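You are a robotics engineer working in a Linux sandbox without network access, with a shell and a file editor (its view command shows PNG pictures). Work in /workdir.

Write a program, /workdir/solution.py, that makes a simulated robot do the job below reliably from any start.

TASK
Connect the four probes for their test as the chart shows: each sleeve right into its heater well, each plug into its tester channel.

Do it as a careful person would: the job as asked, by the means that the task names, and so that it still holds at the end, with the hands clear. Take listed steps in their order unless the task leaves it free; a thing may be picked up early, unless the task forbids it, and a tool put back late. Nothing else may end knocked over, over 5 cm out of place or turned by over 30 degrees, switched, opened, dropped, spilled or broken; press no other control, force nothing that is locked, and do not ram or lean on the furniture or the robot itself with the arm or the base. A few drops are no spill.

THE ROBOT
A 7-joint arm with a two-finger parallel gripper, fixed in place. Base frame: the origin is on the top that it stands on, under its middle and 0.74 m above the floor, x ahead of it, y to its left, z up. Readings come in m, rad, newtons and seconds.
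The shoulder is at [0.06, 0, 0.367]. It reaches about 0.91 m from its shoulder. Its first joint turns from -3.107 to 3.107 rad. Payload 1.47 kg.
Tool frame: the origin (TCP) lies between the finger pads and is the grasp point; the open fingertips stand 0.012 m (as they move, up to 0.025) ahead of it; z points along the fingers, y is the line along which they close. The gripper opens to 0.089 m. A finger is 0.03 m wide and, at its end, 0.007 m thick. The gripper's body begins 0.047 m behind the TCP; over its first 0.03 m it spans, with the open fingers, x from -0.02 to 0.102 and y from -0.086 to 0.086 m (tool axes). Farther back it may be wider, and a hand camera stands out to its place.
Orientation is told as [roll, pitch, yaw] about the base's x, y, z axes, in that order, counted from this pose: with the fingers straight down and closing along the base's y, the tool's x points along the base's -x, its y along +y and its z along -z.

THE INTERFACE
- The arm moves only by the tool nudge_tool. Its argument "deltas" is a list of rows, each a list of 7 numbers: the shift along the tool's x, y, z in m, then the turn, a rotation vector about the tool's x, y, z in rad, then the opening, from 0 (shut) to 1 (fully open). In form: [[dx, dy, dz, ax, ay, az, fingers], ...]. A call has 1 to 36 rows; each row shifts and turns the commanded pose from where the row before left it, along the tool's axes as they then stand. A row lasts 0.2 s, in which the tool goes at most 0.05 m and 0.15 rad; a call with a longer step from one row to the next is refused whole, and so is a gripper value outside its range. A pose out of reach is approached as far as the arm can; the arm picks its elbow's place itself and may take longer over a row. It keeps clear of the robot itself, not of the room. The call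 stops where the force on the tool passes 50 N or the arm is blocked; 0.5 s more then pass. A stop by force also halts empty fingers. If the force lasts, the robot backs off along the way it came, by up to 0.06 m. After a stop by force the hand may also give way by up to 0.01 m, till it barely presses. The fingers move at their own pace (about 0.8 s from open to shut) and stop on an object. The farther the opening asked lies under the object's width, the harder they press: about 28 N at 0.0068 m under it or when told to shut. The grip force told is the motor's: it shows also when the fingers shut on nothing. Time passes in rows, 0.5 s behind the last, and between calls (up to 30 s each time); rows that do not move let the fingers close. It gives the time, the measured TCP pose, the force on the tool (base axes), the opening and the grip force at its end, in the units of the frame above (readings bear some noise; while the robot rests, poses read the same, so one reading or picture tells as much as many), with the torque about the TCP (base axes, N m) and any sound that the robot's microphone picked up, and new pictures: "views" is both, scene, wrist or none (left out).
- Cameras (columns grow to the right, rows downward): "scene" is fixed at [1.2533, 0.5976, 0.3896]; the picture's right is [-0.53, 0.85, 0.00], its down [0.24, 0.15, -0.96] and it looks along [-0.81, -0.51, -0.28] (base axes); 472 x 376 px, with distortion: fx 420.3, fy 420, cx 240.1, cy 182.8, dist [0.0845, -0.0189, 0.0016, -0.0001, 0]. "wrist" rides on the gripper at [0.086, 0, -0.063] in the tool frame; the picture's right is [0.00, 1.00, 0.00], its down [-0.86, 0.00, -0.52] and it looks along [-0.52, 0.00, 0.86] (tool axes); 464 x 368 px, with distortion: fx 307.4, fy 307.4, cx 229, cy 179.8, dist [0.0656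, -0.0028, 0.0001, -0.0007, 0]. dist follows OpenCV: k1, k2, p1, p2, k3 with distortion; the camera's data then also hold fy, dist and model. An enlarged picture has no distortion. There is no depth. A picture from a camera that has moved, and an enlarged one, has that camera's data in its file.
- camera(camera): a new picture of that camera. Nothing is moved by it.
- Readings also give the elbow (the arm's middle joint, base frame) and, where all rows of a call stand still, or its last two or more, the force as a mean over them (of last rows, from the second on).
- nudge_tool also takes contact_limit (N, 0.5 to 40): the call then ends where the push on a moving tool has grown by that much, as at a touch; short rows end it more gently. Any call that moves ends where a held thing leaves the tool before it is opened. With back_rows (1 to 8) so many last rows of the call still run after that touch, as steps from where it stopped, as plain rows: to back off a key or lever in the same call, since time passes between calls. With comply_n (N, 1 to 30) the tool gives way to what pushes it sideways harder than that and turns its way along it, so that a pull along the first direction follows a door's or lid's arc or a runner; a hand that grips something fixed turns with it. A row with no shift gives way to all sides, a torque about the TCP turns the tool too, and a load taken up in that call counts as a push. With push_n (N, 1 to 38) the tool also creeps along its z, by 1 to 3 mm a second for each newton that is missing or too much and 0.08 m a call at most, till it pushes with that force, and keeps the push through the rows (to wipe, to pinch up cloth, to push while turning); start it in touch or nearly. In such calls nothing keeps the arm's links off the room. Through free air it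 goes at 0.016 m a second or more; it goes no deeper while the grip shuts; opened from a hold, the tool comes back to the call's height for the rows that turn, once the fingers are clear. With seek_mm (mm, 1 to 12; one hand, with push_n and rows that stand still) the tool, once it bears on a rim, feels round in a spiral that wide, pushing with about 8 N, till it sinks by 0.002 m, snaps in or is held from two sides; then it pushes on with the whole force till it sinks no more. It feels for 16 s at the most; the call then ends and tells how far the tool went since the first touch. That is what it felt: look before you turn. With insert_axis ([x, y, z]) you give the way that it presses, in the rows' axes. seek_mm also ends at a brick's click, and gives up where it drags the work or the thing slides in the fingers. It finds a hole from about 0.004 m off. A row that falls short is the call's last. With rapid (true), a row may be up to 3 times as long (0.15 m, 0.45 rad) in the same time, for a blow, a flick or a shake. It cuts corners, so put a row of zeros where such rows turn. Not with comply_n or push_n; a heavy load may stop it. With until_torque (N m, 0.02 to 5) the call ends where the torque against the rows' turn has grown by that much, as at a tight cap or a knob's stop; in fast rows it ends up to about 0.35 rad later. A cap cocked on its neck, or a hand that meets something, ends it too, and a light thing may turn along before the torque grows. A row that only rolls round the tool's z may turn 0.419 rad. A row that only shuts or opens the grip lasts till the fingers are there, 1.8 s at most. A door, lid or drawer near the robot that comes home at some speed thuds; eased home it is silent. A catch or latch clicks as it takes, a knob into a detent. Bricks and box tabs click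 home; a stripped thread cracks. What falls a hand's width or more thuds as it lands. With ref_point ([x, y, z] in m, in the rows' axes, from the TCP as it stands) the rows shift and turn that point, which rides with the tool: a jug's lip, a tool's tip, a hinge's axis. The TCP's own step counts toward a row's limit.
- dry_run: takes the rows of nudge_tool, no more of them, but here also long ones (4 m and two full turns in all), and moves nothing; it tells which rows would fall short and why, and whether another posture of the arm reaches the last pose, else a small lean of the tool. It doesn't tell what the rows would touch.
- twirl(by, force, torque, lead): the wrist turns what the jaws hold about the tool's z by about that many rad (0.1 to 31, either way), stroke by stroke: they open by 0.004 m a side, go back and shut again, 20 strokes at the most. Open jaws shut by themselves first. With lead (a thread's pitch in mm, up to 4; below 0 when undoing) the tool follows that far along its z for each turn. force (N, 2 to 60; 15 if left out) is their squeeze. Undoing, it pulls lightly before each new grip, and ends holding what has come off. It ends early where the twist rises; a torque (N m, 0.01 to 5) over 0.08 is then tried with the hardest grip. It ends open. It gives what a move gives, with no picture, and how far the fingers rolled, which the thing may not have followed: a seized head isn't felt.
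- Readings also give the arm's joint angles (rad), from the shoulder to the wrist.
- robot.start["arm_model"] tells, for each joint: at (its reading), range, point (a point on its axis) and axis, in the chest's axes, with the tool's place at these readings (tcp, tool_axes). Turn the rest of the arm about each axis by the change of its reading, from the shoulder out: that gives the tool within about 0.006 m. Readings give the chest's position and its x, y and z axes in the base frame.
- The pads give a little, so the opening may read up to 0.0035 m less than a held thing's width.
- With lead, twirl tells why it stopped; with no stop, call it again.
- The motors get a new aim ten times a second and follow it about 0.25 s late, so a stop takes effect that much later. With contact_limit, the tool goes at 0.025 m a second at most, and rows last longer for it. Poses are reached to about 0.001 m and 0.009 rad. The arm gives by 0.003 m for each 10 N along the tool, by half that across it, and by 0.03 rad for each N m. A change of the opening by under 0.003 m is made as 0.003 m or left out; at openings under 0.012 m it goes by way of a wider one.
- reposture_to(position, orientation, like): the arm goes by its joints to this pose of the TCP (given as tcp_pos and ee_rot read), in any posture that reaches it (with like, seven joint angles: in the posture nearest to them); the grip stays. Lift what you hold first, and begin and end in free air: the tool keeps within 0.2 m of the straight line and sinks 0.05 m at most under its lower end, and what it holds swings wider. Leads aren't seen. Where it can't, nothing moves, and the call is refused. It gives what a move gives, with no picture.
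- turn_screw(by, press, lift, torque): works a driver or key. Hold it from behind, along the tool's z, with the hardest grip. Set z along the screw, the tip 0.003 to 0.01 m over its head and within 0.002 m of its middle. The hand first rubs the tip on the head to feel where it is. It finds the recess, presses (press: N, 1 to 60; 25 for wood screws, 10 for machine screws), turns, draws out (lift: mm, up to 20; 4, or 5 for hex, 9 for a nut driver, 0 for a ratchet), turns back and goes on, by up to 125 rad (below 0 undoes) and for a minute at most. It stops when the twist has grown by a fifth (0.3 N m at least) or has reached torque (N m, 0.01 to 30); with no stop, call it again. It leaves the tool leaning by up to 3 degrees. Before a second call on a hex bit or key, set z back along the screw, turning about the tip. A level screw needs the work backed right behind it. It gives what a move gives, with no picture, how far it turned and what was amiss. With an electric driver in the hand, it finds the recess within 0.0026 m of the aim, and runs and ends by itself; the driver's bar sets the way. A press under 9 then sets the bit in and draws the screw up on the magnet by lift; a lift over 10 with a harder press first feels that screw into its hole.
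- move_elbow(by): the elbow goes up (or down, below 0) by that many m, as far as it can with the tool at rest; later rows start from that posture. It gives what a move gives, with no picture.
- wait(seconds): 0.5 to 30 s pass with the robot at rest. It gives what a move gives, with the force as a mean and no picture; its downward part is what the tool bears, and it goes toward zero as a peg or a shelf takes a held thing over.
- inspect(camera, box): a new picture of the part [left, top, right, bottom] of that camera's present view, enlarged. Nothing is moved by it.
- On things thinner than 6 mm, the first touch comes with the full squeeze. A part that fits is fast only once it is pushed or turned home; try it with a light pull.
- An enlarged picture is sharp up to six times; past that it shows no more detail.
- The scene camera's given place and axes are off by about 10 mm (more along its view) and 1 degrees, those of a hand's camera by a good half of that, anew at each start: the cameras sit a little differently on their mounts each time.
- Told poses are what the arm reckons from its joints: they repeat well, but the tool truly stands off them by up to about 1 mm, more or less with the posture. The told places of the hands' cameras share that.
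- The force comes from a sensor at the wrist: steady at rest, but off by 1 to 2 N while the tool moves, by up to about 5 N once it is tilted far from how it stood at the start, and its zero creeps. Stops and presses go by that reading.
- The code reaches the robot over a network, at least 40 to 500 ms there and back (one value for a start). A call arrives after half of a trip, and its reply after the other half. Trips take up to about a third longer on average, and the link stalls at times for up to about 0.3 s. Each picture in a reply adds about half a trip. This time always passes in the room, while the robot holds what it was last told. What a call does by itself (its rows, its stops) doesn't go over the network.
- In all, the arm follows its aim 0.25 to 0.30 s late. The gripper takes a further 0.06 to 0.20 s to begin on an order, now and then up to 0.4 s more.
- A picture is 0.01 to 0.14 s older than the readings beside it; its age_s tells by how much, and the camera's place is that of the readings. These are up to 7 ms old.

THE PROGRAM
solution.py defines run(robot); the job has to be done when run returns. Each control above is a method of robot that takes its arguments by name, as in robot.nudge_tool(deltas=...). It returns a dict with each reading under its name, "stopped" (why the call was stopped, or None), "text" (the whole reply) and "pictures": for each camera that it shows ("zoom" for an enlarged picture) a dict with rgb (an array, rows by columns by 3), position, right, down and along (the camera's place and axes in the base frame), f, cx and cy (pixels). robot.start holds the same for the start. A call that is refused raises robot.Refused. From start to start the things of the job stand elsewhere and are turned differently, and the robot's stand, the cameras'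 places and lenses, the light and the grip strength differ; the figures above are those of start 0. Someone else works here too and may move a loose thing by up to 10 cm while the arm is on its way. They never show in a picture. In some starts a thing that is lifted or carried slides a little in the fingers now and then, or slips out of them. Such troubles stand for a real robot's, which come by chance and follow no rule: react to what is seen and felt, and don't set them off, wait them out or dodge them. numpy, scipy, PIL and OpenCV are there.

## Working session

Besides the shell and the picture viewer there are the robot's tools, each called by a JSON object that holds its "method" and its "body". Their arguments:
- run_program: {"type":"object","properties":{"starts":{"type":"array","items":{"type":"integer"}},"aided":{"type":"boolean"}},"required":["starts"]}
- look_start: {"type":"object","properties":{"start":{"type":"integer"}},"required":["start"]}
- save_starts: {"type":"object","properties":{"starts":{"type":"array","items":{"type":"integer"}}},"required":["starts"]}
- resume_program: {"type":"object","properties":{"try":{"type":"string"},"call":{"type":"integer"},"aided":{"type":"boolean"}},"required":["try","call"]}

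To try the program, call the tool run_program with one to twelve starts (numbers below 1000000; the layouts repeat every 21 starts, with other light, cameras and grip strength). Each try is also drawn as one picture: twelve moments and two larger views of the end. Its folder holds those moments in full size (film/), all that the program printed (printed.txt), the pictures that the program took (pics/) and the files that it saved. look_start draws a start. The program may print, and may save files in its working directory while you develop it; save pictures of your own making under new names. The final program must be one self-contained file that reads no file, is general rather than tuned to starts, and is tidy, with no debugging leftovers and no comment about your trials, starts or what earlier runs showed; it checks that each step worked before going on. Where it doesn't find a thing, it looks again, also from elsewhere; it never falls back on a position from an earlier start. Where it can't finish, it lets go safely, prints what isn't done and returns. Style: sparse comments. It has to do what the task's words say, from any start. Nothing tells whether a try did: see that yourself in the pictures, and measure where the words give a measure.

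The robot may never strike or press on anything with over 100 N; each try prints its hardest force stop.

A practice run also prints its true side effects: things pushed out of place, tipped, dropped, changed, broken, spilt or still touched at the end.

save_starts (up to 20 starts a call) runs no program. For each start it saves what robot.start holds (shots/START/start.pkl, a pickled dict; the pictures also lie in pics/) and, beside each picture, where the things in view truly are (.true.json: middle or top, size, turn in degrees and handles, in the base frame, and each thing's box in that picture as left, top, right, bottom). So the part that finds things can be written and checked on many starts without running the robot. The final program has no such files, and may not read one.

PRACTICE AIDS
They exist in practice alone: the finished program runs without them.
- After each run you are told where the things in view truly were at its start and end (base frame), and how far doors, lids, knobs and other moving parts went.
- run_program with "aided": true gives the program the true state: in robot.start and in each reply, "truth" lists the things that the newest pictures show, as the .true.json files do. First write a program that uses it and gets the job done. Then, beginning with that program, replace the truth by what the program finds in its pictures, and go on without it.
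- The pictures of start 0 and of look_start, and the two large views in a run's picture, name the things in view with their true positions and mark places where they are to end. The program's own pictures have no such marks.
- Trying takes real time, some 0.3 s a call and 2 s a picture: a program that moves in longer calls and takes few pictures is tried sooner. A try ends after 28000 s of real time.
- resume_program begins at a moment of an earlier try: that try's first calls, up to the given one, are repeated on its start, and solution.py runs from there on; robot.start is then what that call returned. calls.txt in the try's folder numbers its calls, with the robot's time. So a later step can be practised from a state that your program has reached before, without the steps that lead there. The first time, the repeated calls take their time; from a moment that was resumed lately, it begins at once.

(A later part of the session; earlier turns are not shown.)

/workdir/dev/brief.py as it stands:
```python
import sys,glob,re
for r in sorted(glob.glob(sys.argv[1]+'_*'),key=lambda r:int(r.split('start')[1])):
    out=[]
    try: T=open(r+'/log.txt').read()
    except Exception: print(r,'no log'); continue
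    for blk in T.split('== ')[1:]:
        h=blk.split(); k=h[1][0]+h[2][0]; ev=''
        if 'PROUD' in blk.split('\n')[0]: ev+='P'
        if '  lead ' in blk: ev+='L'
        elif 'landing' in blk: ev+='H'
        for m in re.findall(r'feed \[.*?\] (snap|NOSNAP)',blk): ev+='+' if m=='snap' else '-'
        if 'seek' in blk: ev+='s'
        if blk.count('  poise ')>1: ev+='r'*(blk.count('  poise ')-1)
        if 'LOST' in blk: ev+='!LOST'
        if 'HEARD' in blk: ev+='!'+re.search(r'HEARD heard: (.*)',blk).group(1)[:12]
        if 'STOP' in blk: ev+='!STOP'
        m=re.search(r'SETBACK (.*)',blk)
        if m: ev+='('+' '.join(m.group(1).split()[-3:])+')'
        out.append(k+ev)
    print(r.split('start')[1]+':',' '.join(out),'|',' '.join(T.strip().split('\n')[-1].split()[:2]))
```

{"method": "run_program", "body": {"starts": [0,1,3,4,5,6,7,8,9,10,12,13], "aided": true}}

```text
start 0: the program ran to its end; ended at 1179 s after 744 calls; force stops 0; side effects: none; picture: runs/017_start0/film.png
truly, at the start (base frame, m): red probe lead middle [0.436, 0.138, 0.003]; red probe sleeve middle [0.655, 0.08, 0.007], turned 163.0 degrees; red jack plug middle [0.227, 0.193, 0.007], turned 141.0 degrees; blue probe lead middle [0.434, 0.207, 0.003]; blue probe sleeve middle [0.659, 0.183, 0.007], turned -6.0 degrees; blue jack plug middle [0.218, 0.23, 0.007], turned 179.0 degrees; green probe lead middle [0.576, 0.043, 0.003]; green probe sleeve middle [0.8, 0.012, 0.007], turned -2.0 degrees; green jack plug middle [0.361, 0.073, 0.007], turned 163.0 degrees; yellow probe lead middle [0.643, 0.079, 0.003]; yellow probe sleeve middle [0.862, 0.127, 0.007], turned 10.0 degrees; yellow jack plug middle [0.43, 0.039, 0.007], turned -171.0 degrees
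truly, at the end (base frame, m): red probe lead middle [0.539, 0.068, 0.041]; red probe sleeve middle [0.68, 0.005, 0.045], turned -76.0 degrees; red jack plug middle [0.38, 0.013, 0.045], turned -77.0 degrees; blue probe lead middle [0.553, 0.124, 0.023]; blue probe sleeve middle [0.64, 0.004, 0.045], turned 126.0 degrees; blue jack plug middle [0.46, 0.013, 0.045], turned 122.0 degrees; green probe lead middle [0.482, 0.096, 0.028]; green probe sleeve middle [0.6, 0.004, 0.045], turned 154.0 degrees; green jack plug middle [0.34, 0.013, 0.045], turned 180.0 degrees; yellow probe lead middle [0.49, 0.126, 0.023]; yellow probe sleeve middle [0.56, 0.005, 0.045], turned 11.0 degrees; yellow jack plug middle [0.42, 0.013, 0.045], turned 83.0 degrees; test chart middle [0.579, -0.251, 0.173], turned 174.0 degrees
All four probes are connected as the chart shows.

start 1: the program ran to its end; ended at 1032 s after 593 calls; force stops 0; side effects: none; picture: runs/017_start1/film.png
truly, at the start (base frame, m): red probe lead middle [0.438, 0.286, 0.003]; red probe sleeve middle [0.664, 0.264, 0.007], turned 6.0 degrees; red jack plug middle [0.223, 0.308, 0.007], turned 148.0 degrees; blue probe lead middle [0.544, 0.354, 0.003]; blue probe sleeve middle [0.77, 0.349, 0.007], turned -1.0 degrees; blue jack plug middle [0.327, 0.359, 0.007], turned -176.0 degrees; green probe lead middle [0.509, 0.161, 0.003]; green probe sleeve middle [0.734, 0.14, 0.007], turned -2.0 degrees; green jack plug middle [0.293, 0.182, 0.007], turned 172.0 degrees; yellow probe lead middle [0.638, 0.227, 0.003]; yellow probe sleeve middle [0.858, 0.177, 0.007], turned -20.0 degrees; yellow jack plug middle [0.426, 0.274, 0.007], turned 173.0 degrees
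truly, at the end (base frame, m): red probe lead middle [0.575, 0.198, 0.03]; red probe sleeve middle [0.73, 0.104, 0.045], turned 150.0 degrees; red jack plug middle [0.43, 0.113, 0.045], turned 147.0 degrees; blue probe lead middle [0.58, 0.22, 0.025]; blue probe sleeve middle [0.69, 0.104, 0.045], turned -160.0 degrees; blue jack plug middle [0.51, 0.113, 0.045], turned 114.0 degrees; green probe lead middle [0.52, 0.211, 0.031]; green probe sleeve middle [0.65, 0.104, 0.045], turned 146.0 degrees; green jack plug middle [0.39, 0.113, 0.045], turned 72.0 degrees; yellow probe lead middle [0.536, 0.224, 0.019]; yellow probe sleeve middle [0.61, 0.104, 0.045], turned 68.0 degrees; yellow jack plug middle [0.47, 0.113, 0.045], turned 38.0 degrees; test chart middle [0.487, -0.161, 0.173], turned -179.0 degrees
All four probes are connected as the chart shows.

start 3: the program ran to its end; ended at 765 s after 485 calls; force stops 0; side effects: none; picture: runs/017_start3/film.png
truly, at the start (base frame, m): red probe lead middle [0.622, 0.204, 0.003]; red probe sleeve middle [0.848, 0.219, 0.007], turned 14.0 degrees; red jack plug middle [0.406, 0.185, 0.007], turned 155.0 degrees; blue probe lead middle [0.484, 0.252, 0.003]; blue probe sleeve middle [0.708, 0.287, 0.007], turned 9.0 degrees; blue jack plug middle [0.27, 0.218, 0.007], turned -166.0 degrees; green probe lead middle [0.612, 0.107, 0.003]; green probe sleeve middle [0.838, 0.111, 0.007], turned 4.0 degrees; green jack plug middle [0.395, 0.103, 0.007], turned 178.0 degrees; yellow probe lead middle [0.476, 0.211, 0.003]; yellow probe sleeve middle [0.698, 0.246, 0.007], turned 0.0 degrees; yellow jack plug middle [0.265, 0.166, 0.007], turned -162.0 degrees
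truly, at the end (base frame, m): red probe lead middle [0.576, 0.149, 0.032]; red probe sleeve middle [0.73, 0.054, 0.045], turned 72.0 degrees; red jack plug middle [0.43, 0.063, 0.045], turned 57.0 degrees; blue probe lead middle [0.607, 0.172, 0.022]; blue probe sleeve middle [0.69, 0.054, 0.045], turned 98.0 degrees; blue jack plug middle [0.51, 0.063, 0.045], turned 99.0 degrees; green probe lead middle [0.521, 0.158, 0.021]; green probe sleeve middle [0.65, 0.054, 0.045], turned 105.0 degrees; green jack plug middle [0.39, 0.063, 0.045], turned 81.0 degrees; yellow probe lead middle [0.53, 0.162, 0.03]; yellow probe sleeve middle [0.61, 0.055, 0.045], turned 95.0 degrees; yellow jack plug middle [0.47, 0.063, 0.045], turned 30.0 degrees; test chart middle [0.512, -0.195, 0.173], turned 174.0 degrees
All four probes are connected as the chart shows.

start 4: the program ran to its end; ended at 1201 s after 713 calls; force stops 0; side effects: none; picture: runs/017_start4/film.png
truly, at the start (base frame, m): red probe lead middle [0.542, 0.177, 0.004]; red probe sleeve middle [0.758, 0.215, 0.007], turned -15.0 degrees; red jack plug middle [0.345, 0.096, 0.007], turned -101.0 degrees; blue probe lead middle [0.431, 0.212, 0.003]; blue probe sleeve middle [0.656, 0.233, 0.007], turned 5.0 degrees; blue jack plug middle [0.215, 0.193, 0.007], turned -171.0 degrees; green probe lead middle [0.436, 0.122, 0.004]; green probe sleeve middle [0.661, 0.118, 0.007], turned -45.0 degrees; green jack plug middle [0.22, 0.135, 0.007], turned -129.0 degrees; yellow probe lead middle [0.608, 0.165, 0.003]; yellow probe sleeve middle [0.832, 0.15, 0.007], turned -11.0 degrees; yellow jack plug middle [0.392, 0.181, 0.007], turned 179.0 degrees
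truly, at the end (base frame, m): red probe lead middle [0.579, 0.147, 0.024]; red probe sleeve middle [0.73, 0.054, 0.045], turned 0.0 degrees; red jack plug middle [0.43, 0.063, 0.045], turned 180.0 degrees; blue probe lead middle [0.603, 0.173, 0.023]; blue probe sleeve middle [0.69, 0.054, 0.045], turned 35.0 degrees; blue jack plug middle [0.51, 0.063, 0.045], turned 98.0 degrees; green probe lead middle [0.522, 0.158, 0.021]; green probe sleeve middle [0.65, 0.054, 0.045], turned 78.0 degrees; green jack plug middle [0.39, 0.063, 0.045], turned 74.0 degrees; yellow probe lead middle [0.536, 0.177, 0.026]; yellow probe sleeve middle [0.61, 0.054, 0.045], turned 0.0 degrees; yellow jack plug middle [0.47, 0.063, 0.045], turned 180.0 degrees; test chart middle [0.491, -0.212, 0.173], turned 177.0 degrees
All four probes are connected as the chart shows.

start 5: the program ran to its end; ended at 755 s after 490 calls; force stops 0; side effects: none; picture: runs/017_start5/film.png
truly, at the start (base frame, m): red probe lead middle [0.515, 0.057, 0.004]; red probe sleeve middle [0.734, 0.098, 0.007], turned 44.0 degrees; red jack plug middle [0.335, -0.052, 0.007], turned 179.0 degrees; blue probe lead middle [0.454, 0.191, 0.003]; blue probe sleeve middle [0.676, 0.152, 0.006], turned -17.0 degrees; blue jack plug middle [0.238, 0.206, 0.007], turned -124.0 degrees; green probe lead middle [0.436, 0.024, 0.003]; green probe sleeve middle [0.66, 0.037, 0.007], turned 6.0 degrees; green jack plug middle [0.219, 0.015, 0.007], turned 178.0 degrees; yellow probe lead middle [0.56, 0.169, 0.003]; yellow probe sleeve middle [0.783, 0.202, 0.007], turned 1.0 degrees; yellow jack plug middle [0.346, 0.132, 0.007], turned -174.0 degrees
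truly, at the end (base frame, m): red probe lead middle [0.58, 0.048, 0.027]; red probe sleeve middle [0.73, -0.045, 0.045], turned 105.0 degrees; red jack plug middle [0.43, -0.037, 0.045], turned 69.0 degrees; blue probe lead middle [0.6, 0.073, 0.022]; blue probe sleeve middle [0.69, -0.046, 0.045], turned 45.0 degrees; blue jack plug middle [0.51, -0.037, 0.045], turned 75.0 degrees; green probe lead middle [0.518, 0.058, 0.021]; green probe sleeve middle [0.65, -0.046, 0.045], turned 100.0 degrees; green jack plug middle [0.39, -0.037, 0.045], turned 133.0 degrees; yellow probe lead middle [0.536, 0.075, 0.022]; yellow probe sleeve middle [0.61, -0.045, 0.045], turned 91.0 degrees; yellow jack plug middle [0.47, -0.037, 0.045], turned 112.0 degrees; test chart middle [0.628, -0.309, 0.173], turned 180.0 degrees
All four probes are connected as the chart shows.

start 6: the program ran to its end; ended at 817 s after 445 calls; force stops 0; side effects: none; picture: runs/017_start6/film.png
truly, at the start (base frame, m): red probe lead middle [0.435, 0.191, 0.003]; red probe sleeve middle [0.659, 0.216, 0.006], turned 14.0 degrees; red jack plug middle [0.219, 0.176, 0.007], turned 167.0 degrees; blue probe lead middle [0.388, 0.312, 0.003]; blue probe sleeve middle [0.614, 0.294, 0.007], turned -4.0 degrees; blue jack plug middle [0.172, 0.329, 0.007], turned -179.0 degrees; green probe lead middle [0.559, 0.187, 0.004]; green probe sleeve middle [0.782, 0.207, 0.007], turned 49.0 degrees; green jack plug middle [0.344, 0.165, 0.007], turned 88.0 degrees; yellow probe lead middle [0.581, 0.134, 0.003]; yellow probe sleeve middle [0.806, 0.153, 0.007], turned -2.0 degrees; yellow jack plug middle [0.365, 0.113, 0.007], turned -169.0 degrees
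truly, at the end (base frame, m): red probe lead middle [0.528, 0.147, 0.025]; red probe sleeve middle [0.68, 0.054, 0.045], turned 122.0 degrees; red jack plug middle [0.38, 0.063, 0.045], turned 74.0 degrees; blue probe lead middle [0.553, 0.174, 0.023]; blue probe sleeve middle [0.64, 0.054, 0.045], turned 75.0 degrees; blue jack plug middle [0.46, 0.063, 0.045], turned 89.0 degrees; green probe lead middle [0.476, 0.151, 0.023]; green probe sleeve middle [0.6, 0.054, 0.045], turned 103.0 degrees; green jack plug middle [0.34, 0.063, 0.045], turned 83.0 degrees; yellow probe lead middle [0.489, 0.175, 0.021]; yellow probe sleeve middle [0.56, 0.054, 0.045], turned 23.0 degrees; yellow jack plug middle [0.42, 0.063, 0.045], turned 129.0 degrees; test chart middle [0.575, -0.191, 0.173], turned -179.0 degrees
truly, parts that move: flat sample box right side turns from 90 (shut) to 0 (open) degrees: 0 at the start, 0 to 0 on the way, 0 at the end
All four probes are connected as the chart shows.

start 7: the program ran to its end; ended at 753 s after 453 calls; force stops 0; side effects: none; picture: runs/017_start7/film.png
truly, at the start (base frame, m): red probe lead middle [0.548, 0.128, 0.003]; red probe sleeve middle [0.772, 0.096, 0.007], turned 4.0 degrees; red jack plug middle [0.333, 0.16, 0.007], turned 146.0 degrees; blue probe lead middle [0.349, 0.266, 0.003]; blue probe sleeve middle [0.574, 0.289, 0.007], turned 6.0 degrees; blue jack plug middle [0.133, 0.243, 0.007], turned -169.0 degrees; green probe lead middle [0.367, 0.104, 0.003]; green probe sleeve middle [0.588, 0.057, 0.007], turned -9.0 degrees; green jack plug middle [0.155, 0.151, 0.007], turned 165.0 degrees; yellow probe lead middle [0.443, 0.2, 0.003]; yellow probe sleeve middle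 [0.668, 0.225, 0.007], turned 0.0 degrees; yellow jack plug middle [0.228, 0.174, 0.007], turned -168.0 degrees
truly, at the end (base frame, m): red probe lead middle [0.481, 0.098, 0.028]; red probe sleeve middle [0.63, 0.004, 0.045], turned 130.0 degrees; red jack plug middle [0.33, 0.013, 0.045], turned 116.0 degrees; blue probe lead middle [0.504, 0.124, 0.023]; blue probe sleeve middle [0.59, 0.004, 0.045], turned 134.0 degrees; blue jack plug middle [0.41, 0.013, 0.045], turned 97.0 degrees; green probe lead middle [0.421, 0.108, 0.021]; green probe sleeve middle [0.55, 0.004, 0.045], turned 83.0 degrees; green jack plug middle [0.29, 0.013, 0.045], turned 100.0 degrees; yellow probe lead middle [0.439, 0.125, 0.021]; yellow probe sleeve middle [0.51, 0.004, 0.045], turned 75.0 degrees; yellow jack plug middle [0.37, 0.013, 0.045], turned 106.0 degrees; test chart middle [0.464, -0.257, 0.173], turned 175.0 degrees
truly, parts that move: flat sample box right side turns from 90 (shut) to 0 (open) degrees: 0 at the start, 0 to 0 on the way, 0 at the end
All four probes are connected as the chart shows.

start 8: the program ran to its end; ended at 737 s after 471 calls; force stops 0; side effects: none; picture: runs/017_start8/film.png
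truly, at the start (base frame, m): red probe lead middle [0.481, 0.258, 0.004]; red probe sleeve middle [0.707, 0.252, 0.008], turned 74.0 degrees; red jack plug middle [0.265, 0.265, 0.007], turned 102.0 degrees; blue probe lead middle [0.456, 0.363, 0.003]; blue probe sleeve middle [0.682, 0.348, 0.007], turned -4.0 degrees; blue jack plug middle [0.24, 0.378, 0.007], turned -178.0 degrees; green probe lead middle [0.37, 0.157, 0.003]; green probe sleeve middle [0.588, 0.215, 0.007], turned 18.0 degrees; green jack plug middle [0.16, 0.102, 0.007], turned -168.0 degrees; yellow probe lead middle [0.571, 0.269, 0.003]; yellow probe sleeve middle [0.789, 0.211, 0.007], turned -26.0 degrees; yellow jack plug middle [0.36, 0.323, 0.007], turned 170.0 degrees; test chart middle [0.449, -0.151, 0.173], turned -180.0 degrees
truly, at the end (base frame, m): red probe lead middle [0.48, 0.198, 0.03]; red probe sleeve middle [0.63, 0.104, 0.045], turned 109.0 degrees; red jack plug middle [0.33, 0.113, 0.045], turned -19.0 degrees; blue probe lead middle [0.503, 0.224, 0.023]; blue probe sleeve middle [0.59, 0.104, 0.045], turned 104.0 degrees; blue jack plug middle [0.41, 0.113, 0.045], turned 95.0 degrees; green probe lead middle [0.421, 0.208, 0.021]; green probe sleeve middle [0.55, 0.104, 0.045], turned 28.0 degrees; green jack plug middle [0.29, 0.113, 0.045], turned 72.0 degrees; yellow probe lead middle [0.442, 0.224, 0.021]; yellow probe sleeve middle [0.51, 0.104, 0.045], turned 144.0 degrees; yellow jack plug middle [0.37, 0.113, 0.045], turned 89.0 degrees; test chart middle [0.449, -0.151, 0.173], turned -180.0 degrees
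All four probes are connected as the chart shows.

start 9: the program ran to its end; ended at 750 s after 523 calls; force stops 0; side effects: none; picture: runs/017_start9/film.png
truly, at the start (base frame, m): red probe lead middle [0.432, 0.127, 0.003]; red probe sleeve middle [0.652, 0.179, 0.007], turned 27.0 degrees; red jack plug middle [0.221, 0.079, 0.007], turned 173.0 degrees; blue probe lead middle [0.44, 0.253, 0.003]; blue probe sleeve middle [0.664, 0.286, 0.007], turned 9.0 degrees; blue jack plug middle [0.226, 0.221, 0.007], turned -166.0 degrees; green probe lead middle [0.55, 0.085, 0.004]; green probe sleeve middle [0.773, 0.104, 0.007], turned 45.0 degrees; green jack plug middle [0.336, 0.065, 0.007], turned 95.0 degrees; yellow probe lead middle [0.51, 0.087, 0.003]; yellow probe sleeve middle [0.734, 0.062, 0.007], turned -5.0 degrees; yellow jack plug middle [0.296, 0.116, 0.007], turned 174.0 degrees
truly, at the end (base frame, m): red probe lead middle [0.528, 0.098, 0.03]; red probe sleeve middle [0.68, 0.004, 0.045], turned 130.0 degrees; red jack plug middle [0.38, 0.013, 0.045], turned 101.0 degrees; blue probe lead middle [0.554, 0.123, 0.023]; blue probe sleeve middle [0.64, 0.004, 0.045], turned 110.0 degrees; blue jack plug middle [0.46, 0.013, 0.045], turned 158.0 degrees; green probe lead middle [0.48, 0.107, 0.022]; green probe sleeve middle [0.6, 0.004, 0.045], turned 121.0 degrees; green jack plug middle [0.34, 0.013, 0.045], turned 66.0 degrees; yellow probe lead middle [0.508, 0.111, 0.023]; yellow probe sleeve middle [0.56, 0.004, 0.045], turned 41.0 degrees; yellow jack plug middle [0.42, 0.013, 0.045], turned -180.0 degrees; test chart middle [0.55, -0.239, 0.173], turned -178.0 degrees
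All four probes are connected as the chart shows.

start 10: the program ran to its end; ended at 799 s after 446 calls; force stops 0; side effects: none; picture: runs/017_start10/film.png
truly, at the start (base frame, m): red probe lead middle [0.458, 0.217, 0.003]; red probe sleeve middle [0.684, 0.215, 0.007], turned 14.0 degrees; red jack plug middle [0.241, 0.224, 0.007], turned 151.0 degrees; blue probe lead middle [0.48, 0.274, 0.003]; blue probe sleeve middle [0.706, 0.283, 0.007], turned 3.0 degrees; blue jack plug middle [0.263, 0.264, 0.007], turned -172.0 degrees; green probe lead middle [0.611, 0.116, 0.003]; green probe sleeve middle [0.835, 0.086, 0.007], turned -4.0 degrees; green jack plug middle [0.396, 0.146, 0.007], turned 169.0 degrees; yellow probe lead middle [0.572, 0.191, 0.003]; yellow probe sleeve middle [0.797, 0.205, 0.007], turned 12.0 degrees; yellow jack plug middle [0.354, 0.189, 0.007], turned 146.0 degrees; test chart middle [0.48, -0.187, 0.173], turned 177.0 degrees
truly, at the end (base frame, m): red probe lead middle [0.58, 0.149, 0.032]; red probe sleeve middle [0.73, 0.054, 0.045], turned 42.0 degrees; red jack plug middle [0.43, 0.063, 0.045], turned 137.0 degrees; blue probe lead middle [0.603, 0.174, 0.025]; blue probe sleeve middle [0.69, 0.054, 0.045], turned 39.0 degrees; blue jack plug middle [0.51, 0.063, 0.045], turned 60.0 degrees; green probe lead middle [0.521, 0.158, 0.021]; green probe sleeve middle [0.65, 0.054, 0.045], turned 103.0 degrees; green jack plug middle [0.39, 0.063, 0.045], turned 80.0 degrees; yellow probe lead middle [0.54, 0.175, 0.021]; yellow probe sleeve middle [0.61, 0.054, 0.045], turned 111.0 degrees; yellow jack plug middle [0.47, 0.063, 0.045], turned 81.0 degrees; test chart middle [0.48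, -0.187, 0.173], turned 177.0 degrees
truly, parts that move: flat sample box right side turns from 90 (shut) to 0 (open) degrees: 0 at the start, 0 to 0 on the way, 0 at the end; flat sample box right front ear turns from 90 (shut) to 0 (open) degrees: -0 at the start, -0 to -0 on the way, -0 at the end; flat sample box right back ear turns from 90 (shut) to 0 (open) degrees: 0 at the start, 0 to 0 on the way, 0 at the end
All four probes are connected as the chart shows.

start 12: the program ran to its end; ended at 1085 s after 667 calls; force stops 0; side effects: none; picture: runs/017_start12/film.png
truly, at the start (base frame, m): red probe lead middle [0.386, 0.198, 0.003]; red probe sleeve middle [0.612, 0.188, 0.007], turned 9.0 degrees; red jack plug middle [0.17, 0.205, 0.007], turned 145.0 degrees; blue probe lead middle [0.485, 0.429, 0.003]; blue probe sleeve middle [0.711, 0.432, 0.007], turned 1.0 degrees; blue jack plug middle [0.268, 0.427, 0.007], turned -174.0 degrees; green probe lead middle [0.603, 0.22, 0.003]; green probe sleeve middle [0.827, 0.255, 0.007], turned 22.0 degrees; green jack plug middle [0.389, 0.184, 0.007], turned -168.0 degrees; yellow probe lead middle [0.484, 0.353, 0.003]; yellow probe sleeve middle [0.709, 0.379, 0.007], turned 0.0 degrees; yellow jack plug middle [0.269, 0.327, 0.007], turned -168.0 degrees; test chart middle [0.463, -0.123, 0.173], turned -179.0 degrees
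truly, at the end (base frame, m): red probe lead middle [0.529, 0.244, 0.021]; red probe sleeve middle [0.68, 0.154, 0.045], turned 93.0 degrees; red jack plug middle [0.38, 0.163, 0.045], turned 86.0 degrees; blue probe lead middle [0.552, 0.273, 0.023]; blue probe sleeve middle [0.64, 0.154, 0.045], turned 59.0 degrees; blue jack plug middle [0.46, 0.163, 0.045], turned 74.0 degrees; green probe lead middle [0.472, 0.258, 0.022]; green probe sleeve middle [0.6, 0.154, 0.045], turned 136.0 degrees; green jack plug middle [0.34, 0.163, 0.045], turned 48.0 degrees; yellow probe lead middle [0.489, 0.275, 0.021]; yellow probe sleeve middle [0.56, 0.155, 0.045], turned 132.0 degrees; yellow jack plug middle [0.42, 0.163, 0.045], turned 60.0 degrees; test chart middle [0.463, -0.123, 0.173], turned -179.0 degrees
All four probes are connected as the chart shows.

start 13: the program ran to its end; ended at 1281 s after 805 calls; force stops 0; side effects: none; picture: runs/017_start13/film.png
truly, at the start (base frame, m): red probe lead middle [0.619, 0.1, 0.003]; red probe sleeve middle [0.837, 0.16, 0.007], turned 24.0 degrees; red jack plug middle [0.41, 0.052, 0.007], turned 166.0 degrees; blue probe lead middle [0.598, 0.144, 0.004]; blue probe sleeve middle [0.819, 0.101, 0.006], turned -13.0 degrees; blue jack plug middle [0.383, 0.171, 0.007], turned 162.0 degrees; green probe lead middle [0.511, 0.126, 0.006]; green probe sleeve middle [0.715, 0.219, 0.009], turned 15.0 degrees; green jack plug middle [0.304, 0.061, 0.007], turned 170.0 degrees; yellow probe lead middle [0.469, 0.211, 0.003]; yellow probe sleeve middle [0.693, 0.181, 0.007], turned 143.0 degrees; yellow jack plug middle [0.254, 0.238, 0.007], turned 179.0 degrees
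truly, at the end (base frame, m): red probe lead middle [0.531, 0.096, 0.024]; red probe sleeve middle [0.68, 0.004, 0.045], turned 162.0 degrees; red jack plug middle [0.38, 0.013, 0.045], turned 29.0 degrees; blue probe lead middle [0.521, 0.103, 0.025]; blue probe sleeve middle [0.64, 0.004, 0.045], turned 57.0 degrees; blue jack plug middle [0.46, 0.014, 0.045], turned -179.0 degrees; green probe lead middle [0.422, 0.162, 0.019]; green probe sleeve middle [0.539, 0.293, 0.006], turned 158.0 degrees; green jack plug middle [0.34, 0.014, 0.045], turned 179.0 degrees; yellow probe lead middle [0.488, 0.124, 0.021]; yellow probe sleeve middle [0.56, 0.004, 0.045], turned 38.0 degrees; yellow jack plug middle [0.42, 0.013, 0.045], turned 46.0 degrees; test chart middle [0.533, -0.272, 0.173], turned 179.0 degrees
truly, parts that move: flat sample box right side turns from 90 (shut) to 0 (open) degrees: 0 at the start, 0 to 0 on the way, 0 at the end; flat sample box right front ear turns from 90 (shut) to 0 (open) degrees: -0 at the start, -0 to -0 on the way, -0 at the end
Not done (too many steps went wrong). Not connected: green sleeve.
```

```bash
cd /workdir; python3 dev/brief.py runs/017
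```

```text
0: gsH ypL rsH rsH gsL gsH gs+ gp+ ypL ysH ys+ yp+r bs+ bp+ rs(lay it down) rs(lay it down) rs(lay it down) rs(lay it down) rsH rsH rsL rsH rp+ rsH rs-+s | END 1178.6
1: gsH(close on it) gsL gsH ysL ys+ ypH yp+ rs+ rp+ bsL bs+ bp+ gsH(lead is caught) gsL gs+ gp+ bpP- | END 1032.1
3: gpH gsH gs+ gpH gp+ ys+ yp+ bs+ bp+ rsL rs+ rp+ | END 765.3
4: rpH gsH gs+ gpH gp+ rs+ rp(can be gripped) rp(can be gripped) rp(can be gripped) rp(can be gripped) rp(can be gripped) rp(can be gripped) ysL ys(close on it) ys(close on it) bs+ bp+ ys(close on it) ysH rp+ ys(hold something else) ys(it is held) ys-+srr yp+ | END 1200.9
5: rpL gs+ gp(can be gripped) gp(can be gripped) rpH gpL gp+ rs+r rp+ ys+ yp+ bs+ bp+ | END 754.7
6: ypH ys+ yp+ gs+ gpH gp+ rs+ rp+ bs+r bp+ | END 816.6
7: gsH gs+ gpL gp+ rs+ rp+ ys+ yp+ bs+ bp+ | END 752.8
8: gs+ gpH gp+ ysH ys+ ypL yp+ rs+ rp+rr bs+ bp+ | END 737.0
9: ysH gpH rs+ rp(can be gripped) rp(can be gripped) rp(can be gripped) rp(can be gripped) rp(can be gripped) rp(can be gripped) gs+ gp+ ys+ yp+ bs+ bp+ rp+ | END 749.7
10: gsL gs+ gp+ ysH ys+ yp+ rs+ rp+ bs+ bp+ | END 798.8
12: gpL gpH rsH!STOP(close on it) rsL!STOP rsH gsL gpH gsH gs+r gp+r ys+ ypL yp+ bsL bs+ bp+ rsH rsH rs+ rp+ | END 1085.1
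13: rpH gpL rs+ rp+ bs+r bp+ gsL gs(lay it down) gs(lay it down) ys+ yp+ gs(lay it down) gs(lay it down) gs(lay it down) gs(lay it down) gsH gsH gs(lay it down) gp+r gs(lay it down) gs(lay it down) gs(lay it down) gs(lay it down) gs(lay it down) gs(lay it down) gsL(lead is caught) gsL gsL gsL gsL gsL gsL(close on it) | END 1281.3
```

{"method": "run_program", "body": {"starts": [11,14,15,16,17,18,19,20,23,34,21,25], "aided": true}}

```text
start 11: the program ran to its end; ended at 1214 s after 737 calls; force stops 27, the hardest at 65 N; side effects: none; picture: runs/018_start11/film.png
truly, at the start (base frame, m): red probe lead middle [0.378, -0.021, 0.003]; red probe sleeve middle [0.604, -0.021, 0.007], turned 12.0 degrees; red jack plug middle [0.161, -0.019, 0.007], turned 154.0 degrees; blue probe lead middle [0.432, 0.226, 0.003]; blue probe sleeve middle [0.657, 0.211, 0.007], turned -3.0 degrees; blue jack plug middle [0.215, 0.24, 0.007], turned -178.0 degrees; green probe lead middle [0.434, 0.085, 0.003]; green probe sleeve middle [0.657, 0.059, 0.007], turned -4.0 degrees; green jack plug middle [0.222, 0.13, 0.007], turned 160.0 degrees; yellow probe lead middle [0.503, 0.122, 0.004]; yellow probe sleeve middle [0.725, 0.167, 0.007], turned 10.0 degrees; yellow jack plug middle [0.296, 0.06, 0.007], turned -158.0 degrees
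truly, at the end (base frame, m): red probe lead middle [0.378, -0.021, 0.003]; red probe sleeve middle [0.604, -0.021, 0.007], turned 12.0 degrees; red jack plug middle [0.161, -0.019, 0.007], turned 154.0 degrees; blue probe lead middle [0.576, 0.066, 0.028]; blue probe sleeve middle [0.64, -0.045, 0.045], turned 154.0 degrees; blue jack plug middle [0.46, -0.037, 0.045], turned 19.0 degrees; green probe lead middle [0.472, 0.061, 0.029]; green probe sleeve middle [0.6, -0.046, 0.045], turned 100.0 degrees; green jack plug middle [0.34, -0.037, 0.045], turned 107.0 degrees; yellow probe lead middle [0.488, 0.074, 0.02]; yellow probe sleeve middle [0.56, -0.046, 0.045], turned 132.0 degrees; yellow jack plug middle [0.42, -0.037, 0.045], turned 95.0 degrees; test chart middle [0.545, -0.293, 0.173], turned 179.0 degrees
Not done (too many steps went wrong). Not connected: red sleeve, red plug.

start 14: the program ran to its end; ended at 760 s after 461 calls; force stops 0; side effects: none; picture: runs/018_start14/film.png
truly, at the start (base frame, m): red probe lead middle [0.471, 0.094, 0.003]; red probe sleeve middle [0.697, 0.11, 0.007], turned 14.0 degrees; red jack plug middle [0.256, 0.068, 0.007], turned 160.0 degrees; blue probe lead middle [0.438, 0.19, 0.003]; blue probe sleeve middle [0.66, 0.235, 0.007], turned 12.0 degrees; blue jack plug middle [0.225, 0.147, 0.007], turned -165.0 degrees; green probe lead middle [0.633, 0.053, 0.003]; green probe sleeve middle [0.858, 0.068, 0.007], turned 7.0 degrees; green jack plug middle [0.416, 0.039, 0.007], turned -179.0 degrees; yellow probe lead middle [0.582, 0.131, 0.003]; yellow probe sleeve middle [0.807, 0.105, 0.007], turned -13.0 degrees; yellow jack plug middle [0.366, 0.155, 0.007], turned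 179.0 degrees; test chart middle [0.6, -0.305, 0.173], turned -175.0 degrees
truly, at the end (base frame, m): red probe lead middle [0.58, 0.048, 0.028]; red probe sleeve middle [0.73, -0.045, 0.045], turned 90.0 degrees; red jack plug middle [0.43, -0.037, 0.045], turned 55.0 degrees; blue probe lead middle [0.603, 0.074, 0.023]; blue probe sleeve middle [0.69, -0.045, 0.045], turned 81.0 degrees; blue jack plug middle [0.51, -0.037, 0.045], turned 82.0 degrees; green probe lead middle [0.522, 0.058, 0.021]; green probe sleeve middle [0.65, -0.046, 0.045], turned 80.0 degrees; green jack plug middle [0.39, -0.037, 0.045], turned 59.0 degrees; yellow probe lead middle [0.539, 0.075, 0.021]; yellow probe sleeve middle [0.61, -0.046, 0.045], turned 103.0 degrees; yellow jack plug middle [0.47, -0.037, 0.045], turned 133.0 degrees; test chart middle [0.6, -0.305, 0.173], turned -175.0 degrees
truly, parts that move: flat sample box right side turns from 90 (shut) to 0 (open) degrees: 0 at the start, 0 to 0 on the way, 0 at the end; flat sample box right back ear turns from 90 (shut) to 0 (open) degrees: 0 at the start, 0 to 0 on the way, 0 at the end
All four probes are connected as the chart shows.

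start 15: the program ran to its end; ended at 1040 s after 618 calls; force stops 0; side effects: none; picture: runs/018_start15/film.png
truly, at the start (base frame, m): red probe lead middle [0.608, 0.207, 0.003]; red probe sleeve middle [0.831, 0.165, 0.007], turned 2.0 degrees; red jack plug middle [0.395, 0.247, 0.007], turned 113.0 degrees; blue probe lead middle [0.597, 0.338, 0.003]; blue probe sleeve middle [0.823, 0.338, 0.007], turned 0.0 degrees; blue jack plug middle [0.38, 0.339, 0.007], turned -175.0 degrees; green probe lead middle [0.45, 0.212, 0.003]; green probe sleeve middle [0.676, 0.204, 0.006], turned -1.0 degrees; green jack plug middle [0.234, 0.224, 0.007], turned 140.0 degrees; yellow probe lead middle [0.473, 0.32, 0.003]; yellow probe sleeve middle [0.698, 0.33, 0.007], turned -4.0 degrees; yellow jack plug middle [0.256, 0.308, 0.007], turned -171.0 degrees
truly, at the end (base frame, m): red probe lead middle [0.578, 0.198, 0.027]; red probe sleeve middle [0.73, 0.104, 0.045], turned 146.0 degrees; red jack plug middle [0.43, 0.113, 0.045], turned 148.0 degrees; blue probe lead middle [0.604, 0.223, 0.022]; blue probe sleeve middle [0.69, 0.104, 0.045], turned 108.0 degrees; blue jack plug middle [0.51, 0.113, 0.045], turned 141.0 degrees; green probe lead middle [0.521, 0.208, 0.02]; green probe sleeve middle [0.65, 0.104, 0.045], turned 124.0 degrees; green jack plug middle [0.39, 0.113, 0.045], turned 119.0 degrees; yellow probe lead middle [0.522, 0.211, 0.026]; yellow probe sleeve middle [0.61, 0.104, 0.045], turned 148.0 degrees; yellow jack plug middle [0.47, 0.113, 0.045], turned 53.0 degrees; test chart middle [0.439, -0.148, 0.173], turned 179.0 degrees
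All four probes are connected as the chart shows.

start 16: the program ran to its end; ended at 1315 s after 712 calls; force stops 1, the hardest at 50 N; side effects: none; picture: runs/018_start16/film.png
truly, at the start (base frame, m): red probe lead middle [0.361, 0.154, 0.003]; red probe sleeve middle [0.576, 0.123, 0.007], turned 4.0 degrees; red jack plug middle [0.153, 0.182, 0.007], turned 147.0 degrees; blue probe lead middle [0.397, 0.248, 0.003]; blue probe sleeve middle [0.623, 0.228, 0.007], turned -5.0 degrees; blue jack plug middle [0.181, 0.268, 0.007], turned -180.0 degrees; green probe lead middle [0.516, 0.187, 0.005]; green probe sleeve middle [0.735, 0.145, 0.007], turned -31.0 degrees; green jack plug middle [0.31, 0.178, 0.009], turned -105.0 degrees; yellow probe lead middle [0.42, 0.161, 0.004]; yellow probe sleeve middle [0.645, 0.175, 0.007], turned -123.0 degrees; yellow jack plug middle [0.205, 0.138, 0.007], turned -119.0 degrees
truly, at the end (base frame, m): red probe lead middle [0.482, 0.143, 0.043]; red probe sleeve middle [0.63, 0.054, 0.045], turned -158.0 degrees; red jack plug middle [0.33, 0.063, 0.045], turned -29.0 degrees; blue probe lead middle [0.524, 0.159, 0.032]; blue probe sleeve middle [0.59, 0.054, 0.045], turned 85.0 degrees; blue jack plug middle [0.41, 0.063, 0.045], turned 26.0 degrees; green probe lead middle [0.409, 0.152, 0.05]; green probe sleeve middle [0.55, 0.055, 0.045], turned 79.0 degrees; green jack plug middle [0.29, 0.064, 0.045], turned 176.0 degrees; yellow probe lead middle [0.428, 0.175, 0.024]; yellow probe sleeve middle [0.51, 0.055, 0.045], turned -125.0 degrees; yellow jack plug middle [0.37, 0.063, 0.045], turned 157.0 degrees; test chart middle [0.367, -0.191, 0.173], turned 173.0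 degrees
truly, parts that move: flat sample box right side turns from 90 (shut) to 0 (open) degrees: 0 at the start, 0 to 0 on the way, 0 at the end; flat sample box right back ear turns from 90 (shut) to 0 (open) degrees: 0 at the start, 0 to 0 on the way, 0 at the end; flat sample box right front ear turns from 90 (shut) to 0 (open) degrees: -0 at the start, -0 to -0 on the way, -0 at the end
All four probes are connected as the chart shows.

start 17: the program ran to its end; ended at 807 s after 468 calls; force stops 0; side effects: none; picture: runs/018_start17/film.png
truly, at the start (base frame, m): red probe lead middle [0.494, 0.076, 0.003]; red probe sleeve middle [0.714, 0.126, 0.007], turned 25.0 degrees; red jack plug middle [0.282, 0.029, 0.007], turned 167.0 degrees; blue probe lead middle [0.524, 0.204, 0.003]; blue probe sleeve middle [0.748, 0.177, 0.007], turned 6.0 degrees; blue jack plug middle [0.308, 0.229, 0.007], turned 179.0 degrees; green probe lead middle [0.67, 0.018, 0.003]; green probe sleeve middle [0.893, -0.014, 0.007], turned -5.0 degrees; green jack plug middle [0.455, 0.049, 0.007], turned 169.0 degrees; yellow probe lead middle [0.638, 0.168, 0.003]; yellow probe sleeve middle [0.864, 0.159, 0.007], turned -9.0 degrees; yellow jack plug middle [0.421, 0.175, 0.007], turned -176.0 degrees
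truly, at the end (base frame, m): red probe lead middle [0.631, 0.048, 0.029]; red probe sleeve middle [0.78, -0.046, 0.045], turned 177.0 degrees; red jack plug middle [0.48, -0.037, 0.045], turned 51.0 degrees; blue probe lead middle [0.654, 0.074, 0.024]; blue probe sleeve middle [0.74, -0.046, 0.045], turned 46.0 degrees; blue jack plug middle [0.56, -0.037, 0.045], turned 97.0 degrees; green probe lead middle [0.571, 0.059, 0.021]; green probe sleeve middle [0.7, -0.045, 0.045], turned 49.0 degrees; green jack plug middle [0.44, -0.037, 0.045], turned 101.0 degrees; yellow probe lead middle [0.589, 0.075, 0.022]; yellow probe sleeve middle [0.66, -0.046, 0.045], turned 111.0 degrees; yellow jack plug middle [0.52, -0.037, 0.045], turned 82.0 degrees; test chart middle [0.583, -0.299, 0.173], turned 173.0 degrees
All four probes are connected as the chart shows.

start 18: the program ran to its end; ended at 646 s after 427 calls; force stops 0; side effects: none; picture: runs/018_start18/film.png
truly, at the start (base frame, m): red probe lead middle [0.56, 0.196, 0.004]; red probe sleeve middle [0.777, 0.134, 0.007], turned 23.0 degrees; red jack plug middle [0.352, 0.257, 0.007], turned 163.0 degrees; blue probe lead middle [0.508, 0.377, 0.003]; blue probe sleeve middle [0.734, 0.383, 0.007], turned 2.0 degrees; blue jack plug middle [0.291, 0.372, 0.007], turned -173.0 degrees; green probe lead middle [0.395, 0.214, 0.003]; green probe sleeve middle [0.619, 0.222, 0.007], turned 4.0 degrees; green jack plug middle [0.179, 0.204, 0.007], turned -172.0 degrees; yellow probe lead middle [0.551, 0.267, 0.003]; yellow probe sleeve middle [0.774, 0.232, 0.007], turned -16.0 degrees; yellow jack plug middle [0.336, 0.3, 0.007], turned 177.0 degrees
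truly, at the end (base frame, m): red probe lead middle [0.481, 0.196, 0.024]; red probe sleeve middle [0.63, 0.104, 0.045], turned 51.0 degrees; red jack plug middle [0.33, 0.113, 0.045], turned 50.0 degrees; blue probe lead middle [0.503, 0.223, 0.022]; blue probe sleeve middle [0.59, 0.104, 0.045], turned 89.0 degrees; blue jack plug middle [0.41, 0.113, 0.045], turned 86.0 degrees; green probe lead middle [0.421, 0.209, 0.021]; green probe sleeve middle [0.55, 0.105, 0.045], turned 129.0 degrees; green jack plug middle [0.29, 0.113, 0.045], turned 72.0 degrees; yellow probe lead middle [0.439, 0.225, 0.021]; yellow probe sleeve middle [0.51, 0.104, 0.045], turned 147.0 degrees; yellow jack plug middle [0.37, 0.113, 0.045], turned 78.0 degrees; test chart middle [0.369, -0.151, 0.173], turned -176.0 degrees
All four probes are connected as the chart shows.

start 19: the program ran to its end; ended at 787 s after 490 calls; force stops 0; side effects: none; picture: runs/018_start19/film.png
truly, at the start (base frame, m): red probe lead middle [0.651, 0.093, 0.003]; red probe sleeve middle [0.874, 0.056, 0.007], turned 1.0 degrees; red jack plug middle [0.436, 0.119, 0.007], turned 144.0 degrees; blue probe lead middle [0.453, 0.232, 0.003]; blue probe sleeve middle [0.674, 0.279, 0.007], turned 12.0 degrees; blue jack plug middle [0.241, 0.188, 0.007], turned -163.0 degrees; green probe lead middle [0.467, 0.151, 0.003]; green probe sleeve middle [0.692, 0.175, 0.007], turned 8.0 degrees; green jack plug middle [0.253, 0.119, 0.007], turned -172.0 degrees; yellow probe lead middle [0.55, 0.083, 0.003]; yellow probe sleeve middle [0.772, 0.041, 0.007], turned -18.0 degrees; yellow jack plug middle [0.336, 0.119, 0.007], turned 171.0 degrees; test chart middle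 [0.572, -0.254, 0.173], turned -178.0 degrees
truly, at the end (base frame, m): red probe lead middle [0.582, 0.095, 0.028]; red probe sleeve middle [0.73, 0.005, 0.045], turned 34.0 degrees; red jack plug middle [0.43, 0.013, 0.045], turned 144.0 degrees; blue probe lead middle [0.602, 0.124, 0.023]; blue probe sleeve middle [0.69, 0.005, 0.045], turned 69.0 degrees; blue jack plug middle [0.51, 0.013, 0.045], turned 112.0 degrees; green probe lead middle [0.521, 0.11, 0.027]; green probe sleeve middle [0.65, 0.004, 0.045], turned 56.0 degrees; green jack plug middle [0.39, 0.013, 0.045], turned 68.0 degrees; yellow probe lead middle [0.537, 0.124, 0.019]; yellow probe sleeve middle [0.61, 0.004, 0.045], turned 157.0 degrees; yellow jack plug middle [0.47, 0.013, 0.045], turned 121.0 degrees; test chart middle [0.572, -0.254, 0.173], turned -178.0 degrees
All four probes are connected as the chart shows.

start 20: the program ran to its end; ended at 677 s after 462 calls; force stops 0; side effects: none; picture: runs/018_start20/film.png
truly, at the start (base frame, m): red probe lead middle [0.416, 0.191, 0.004]; red probe sleeve middle [0.638, 0.161, 0.007], turned -28.0 degrees; red jack plug middle [0.204, 0.228, 0.007], turned -168.0 degrees; blue probe lead middle [0.501, 0.359, 0.003]; blue probe sleeve middle [0.726, 0.345, 0.007], turned -3.0 degrees; blue jack plug middle [0.284, 0.373, 0.007], turned -178.0 degrees; green probe lead middle [0.427, 0.192, 0.003]; green probe sleeve middle [0.65, 0.204, 0.007], turned 7.0 degrees; green jack plug middle [0.213, 0.161, 0.007], turned -170.0 degrees; yellow probe lead middle [0.535, 0.292, 0.003]; yellow probe sleeve middle [0.757, 0.248, 0.007], turned -18.0 degrees; yellow jack plug middle [0.322, 0.332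, 0.007], turned 175.0 degrees; test chart middle [0.434, -0.136, 0.173], turned 179.0 degrees
truly, at the end (base frame, m): red probe lead middle [0.53, 0.196, 0.023]; red probe sleeve middle [0.68, 0.104, 0.045], turned 59.0 degrees; red jack plug middle [0.38, 0.113, 0.045], turned 84.0 degrees; blue probe lead middle [0.553, 0.224, 0.022]; blue probe sleeve middle [0.64, 0.104, 0.045], turned 126.0 degrees; blue jack plug middle [0.46, 0.113, 0.045], turned 75.0 degrees; green probe lead middle [0.471, 0.208, 0.021]; green probe sleeve middle [0.6, 0.104, 0.045], turned 139.0 degrees; green jack plug middle [0.34, 0.113, 0.045], turned 75.0 degrees; yellow probe lead middle [0.489, 0.225, 0.021]; yellow probe sleeve middle [0.56, 0.104, 0.045], turned 84.0 degrees; yellow jack plug middle [0.42, 0.113, 0.045], turned 113.0 degrees; test chart middle [0.434, -0.136, 0.173], turned 179.0 degrees
truly, parts that move: flat sample box right side turns from 90 (shut) to 0 (open) degrees: 0 at the start, 0 to 0 on the way, 0 at the end; flat sample box right front ear turns from 90 (shut) to 0 (open) degrees: -0 at the start, -0 to -0 on the way, -0 at the end; flat sample box right back ear turns from 90 (shut) to 0 (open) degrees: 0 at the start, 0 to 0 on the way, 0 at the end
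All four probes are connected as the chart shows.

start 23: the program ran to its end; ended at 738 s after 414 calls; force stops 0; side effects: none; picture: runs/018_start23/film.png
truly, at the start (base frame, m): red probe lead middle [0.386, 0.229, 0.003]; red probe sleeve middle [0.609, 0.195, 0.007], turned 4.0 degrees; red jack plug middle [0.172, 0.268, 0.007], turned 142.0 degrees; blue probe lead middle [0.409, 0.319, 0.003]; blue probe sleeve middle [0.635, 0.325, 0.007], turned 2.0 degrees; blue jack plug middle [0.192, 0.314, 0.007], turned -173.0 degrees; green probe lead middle [0.461, 0.181, 0.003]; green probe sleeve middle [0.687, 0.177, 0.007], turned 13.0 degrees; green jack plug middle [0.244, 0.186, 0.007], turned 177.0 degrees; yellow probe lead middle [0.616, 0.24, 0.003]; yellow probe sleeve middle [0.841, 0.235, 0.007], turned -8.0 degrees; yellow jack plug middle [0.399, 0.243, 0.007], turned -174.0 degrees
truly, at the end (base frame, m): red probe lead middle [0.531, 0.148, 0.028]; red probe sleeve middle [0.68, 0.054, 0.045], turned 112.0 degrees; red jack plug middle [0.38, 0.063, 0.045], turned 95.0 degrees; blue probe lead middle [0.553, 0.174, 0.023]; blue probe sleeve middle [0.64, 0.054, 0.045], turned 91.0 degrees; blue jack plug middle [0.46, 0.063, 0.045], turned 31.0 degrees; green probe lead middle [0.471, 0.158, 0.021]; green probe sleeve middle [0.6, 0.054, 0.045], turned 74.0 degrees; green jack plug middle [0.34, 0.063, 0.045], turned 95.0 degrees; yellow probe lead middle [0.489, 0.175, 0.022]; yellow probe sleeve middle [0.56, 0.055, 0.045], turned 108.0 degrees; yellow jack plug middle [0.42, 0.063, 0.045], turned 116.0 degrees; test chart middle [0.429, -0.185, 0.173], turned -178.0 degrees
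truly, parts that move: flat sample box right side turns from 90 (shut) to 0 (open) degrees: 0 at the start, 0 to 0 on the way, 0 at the end; flat sample box right back ear turns from 90 (shut) to 0 (open) degrees: 0 at the start, 0 to 0 on the way, 0 at the end
All four probes are connected as the chart shows.

start 34: the program ran to its end; ended at 877 s after 612 calls; force stops 0; side effects: none; picture: runs/018_start34/film.png
truly, at the start (base frame, m): red probe lead middle [0.619, 0.1, 0.003]; red probe sleeve middle [0.837, 0.16, 0.007], turned 24.0 degrees; red jack plug middle [0.41, 0.052, 0.007], turned 166.0 degrees; blue probe lead middle [0.598, 0.144, 0.004]; blue probe sleeve middle [0.819, 0.101, 0.006], turned -13.0 degrees; blue jack plug middle [0.383, 0.171, 0.007], turned 162.0 degrees; green probe lead middle [0.511, 0.126, 0.006]; green probe sleeve middle [0.715, 0.219, 0.009], turned 15.0 degrees; green jack plug middle [0.304, 0.061, 0.007], turned 170.0 degrees; yellow probe lead middle [0.469, 0.211, 0.003]; yellow probe sleeve middle [0.693, 0.181, 0.007], turned 143.0 degrees; yellow jack plug middle [0.254, 0.238, 0.007], turned 179.0 degrees
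truly, at the end (base frame, m): red probe lead middle [0.53, 0.095, 0.022]; red probe sleeve middle [0.68, 0.004, 0.045], turned 46.0 degrees; red jack plug middle [0.38, 0.013, 0.045], turned 133.0 degrees; blue probe lead middle [0.526, 0.102, 0.024]; blue probe sleeve middle [0.64, 0.004, 0.045], turned 0.0 degrees; blue jack plug middle [0.46, 0.013, 0.045], turned -180.0 degrees; green probe lead middle [0.474, 0.105, 0.022]; green probe sleeve middle [0.6, 0.004, 0.045], turned 108.0 degrees; green jack plug middle [0.34, 0.013, 0.045], turned 67.0 degrees; yellow probe lead middle [0.498, 0.125, 0.021]; yellow probe sleeve middle [0.56, 0.004, 0.045], turned 59.0 degrees; yellow jack plug middle [0.42, 0.013, 0.045], turned 83.0 degrees; test chart middle [0.533, -0.272, 0.173], turned 179.0 degrees
All four probes are connected as the chart shows.

start 21: the program ran to its end; ended at 912 s after 552 calls; force stops 0; side effects: none; picture: runs/018_start21/film.png
truly, at the start (base frame, m): red probe lead middle [0.436, 0.138, 0.003]; red probe sleeve middle [0.655, 0.08, 0.007], turned 163.0 degrees; red jack plug middle [0.227, 0.193, 0.007], turned 141.0 degrees; blue probe lead middle [0.434, 0.207, 0.003]; blue probe sleeve middle [0.659, 0.183, 0.007], turned -6.0 degrees; blue jack plug middle [0.218, 0.23, 0.007], turned 179.0 degrees; green probe lead middle [0.576, 0.043, 0.003]; green probe sleeve middle [0.8, 0.012, 0.007], turned -2.0 degrees; green jack plug middle [0.361, 0.073, 0.007], turned 163.0 degrees; yellow probe lead middle [0.643, 0.079, 0.003]; yellow probe sleeve middle [0.862, 0.127, 0.007], turned 10.0 degrees; yellow jack plug middle [0.43, 0.039, 0.007], turned -171.0 degrees; test chart middle [0.579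, -0.251, 0.173], turned 174.0 degrees
truly, at the end (base frame, m): red probe lead middle [0.528, 0.095, 0.021]; red probe sleeve middle [0.68, 0.004, 0.045], turned 58.0 degrees; red jack plug middle [0.38, 0.013, 0.045], turned 61.0 degrees; blue probe lead middle [0.553, 0.124, 0.022]; blue probe sleeve middle [0.64, 0.004, 0.045], turned 78.0 degrees; blue jack plug middle [0.46, 0.013, 0.045], turned 85.0 degrees; green probe lead middle [0.483, 0.102, 0.022]; green probe sleeve middle [0.6, 0.004, 0.045], turned 76.0 degrees; green jack plug middle [0.34, 0.013, 0.045], turned 88.0 degrees; yellow probe lead middle [0.493, 0.122, 0.022]; yellow probe sleeve middle [0.56, 0.004, 0.045], turned 94.0 degrees; yellow jack plug middle [0.42, 0.013, 0.045], turned 46.0 degrees; test chart middle [0.579, -0.251, 0.173], turned 174.0 degrees
All four probes are connected as the chart shows.

start 25: the program ran to its end; ended at 832 s after 561 calls; force stops 0; side effects: none; picture: runs/018_start25/film.png
truly, at the start (base frame, m): red probe lead middle [0.542, 0.177, 0.004]; red probe sleeve middle [0.758, 0.215, 0.007], turned -15.0 degrees; red jack plug middle [0.345, 0.096, 0.007], turned -101.0 degrees; blue probe lead middle [0.431, 0.212, 0.003]; blue probe sleeve middle [0.656, 0.233, 0.007], turned 5.0 degrees; blue jack plug middle [0.215, 0.193, 0.007], turned -171.0 degrees; green probe lead middle [0.436, 0.122, 0.004]; green probe sleeve middle [0.661, 0.118, 0.007], turned -45.0 degrees; green jack plug middle [0.22, 0.135, 0.007], turned -129.0 degrees; yellow probe lead middle [0.608, 0.165, 0.003]; yellow probe sleeve middle [0.832, 0.15, 0.007], turned -11.0 degrees; yellow jack plug middle [0.392, 0.181, 0.007],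 turned 179.0 degrees; test chart middle [0.491, -0.212, 0.173], turned 177.0 degrees
truly, at the end (base frame, m): red probe lead middle [0.579, 0.147, 0.025]; red probe sleeve middle [0.73, 0.054, 0.045], turned 0.0 degrees; red jack plug middle [0.43, 0.063, 0.045], turned 180.0 degrees; blue probe lead middle [0.604, 0.173, 0.022]; blue probe sleeve middle [0.69, 0.054, 0.045], turned 30.0 degrees; blue jack plug middle [0.51, 0.063, 0.045], turned 38.0 degrees; green probe lead middle [0.522, 0.158, 0.021]; green probe sleeve middle [0.65, 0.054, 0.045], turned 46.0 degrees; green jack plug middle [0.39, 0.063, 0.045], turned 78.0 degrees; yellow probe lead middle [0.539, 0.157, 0.019]; yellow probe sleeve middle [0.61, 0.055, 0.045], turned 27.0 degrees; yellow jack plug middle [0.47, 0.063, 0.045], turned 180.0 degrees; test chart middle [0.491, -0.212, 0.173], turned 177.0 degrees
truly, parts that move: flat sample box right side turns from 90 (shut) to 0 (open) degrees: 0 at the start, 0 to 0 on the way, 0 at the end; flat sample box right back ear turns from 90 (shut) to 0 (open) degrees: 0 at the start, 0 to 0 on the way, 0 at the end
All four probes are connected as the chart shows.
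```

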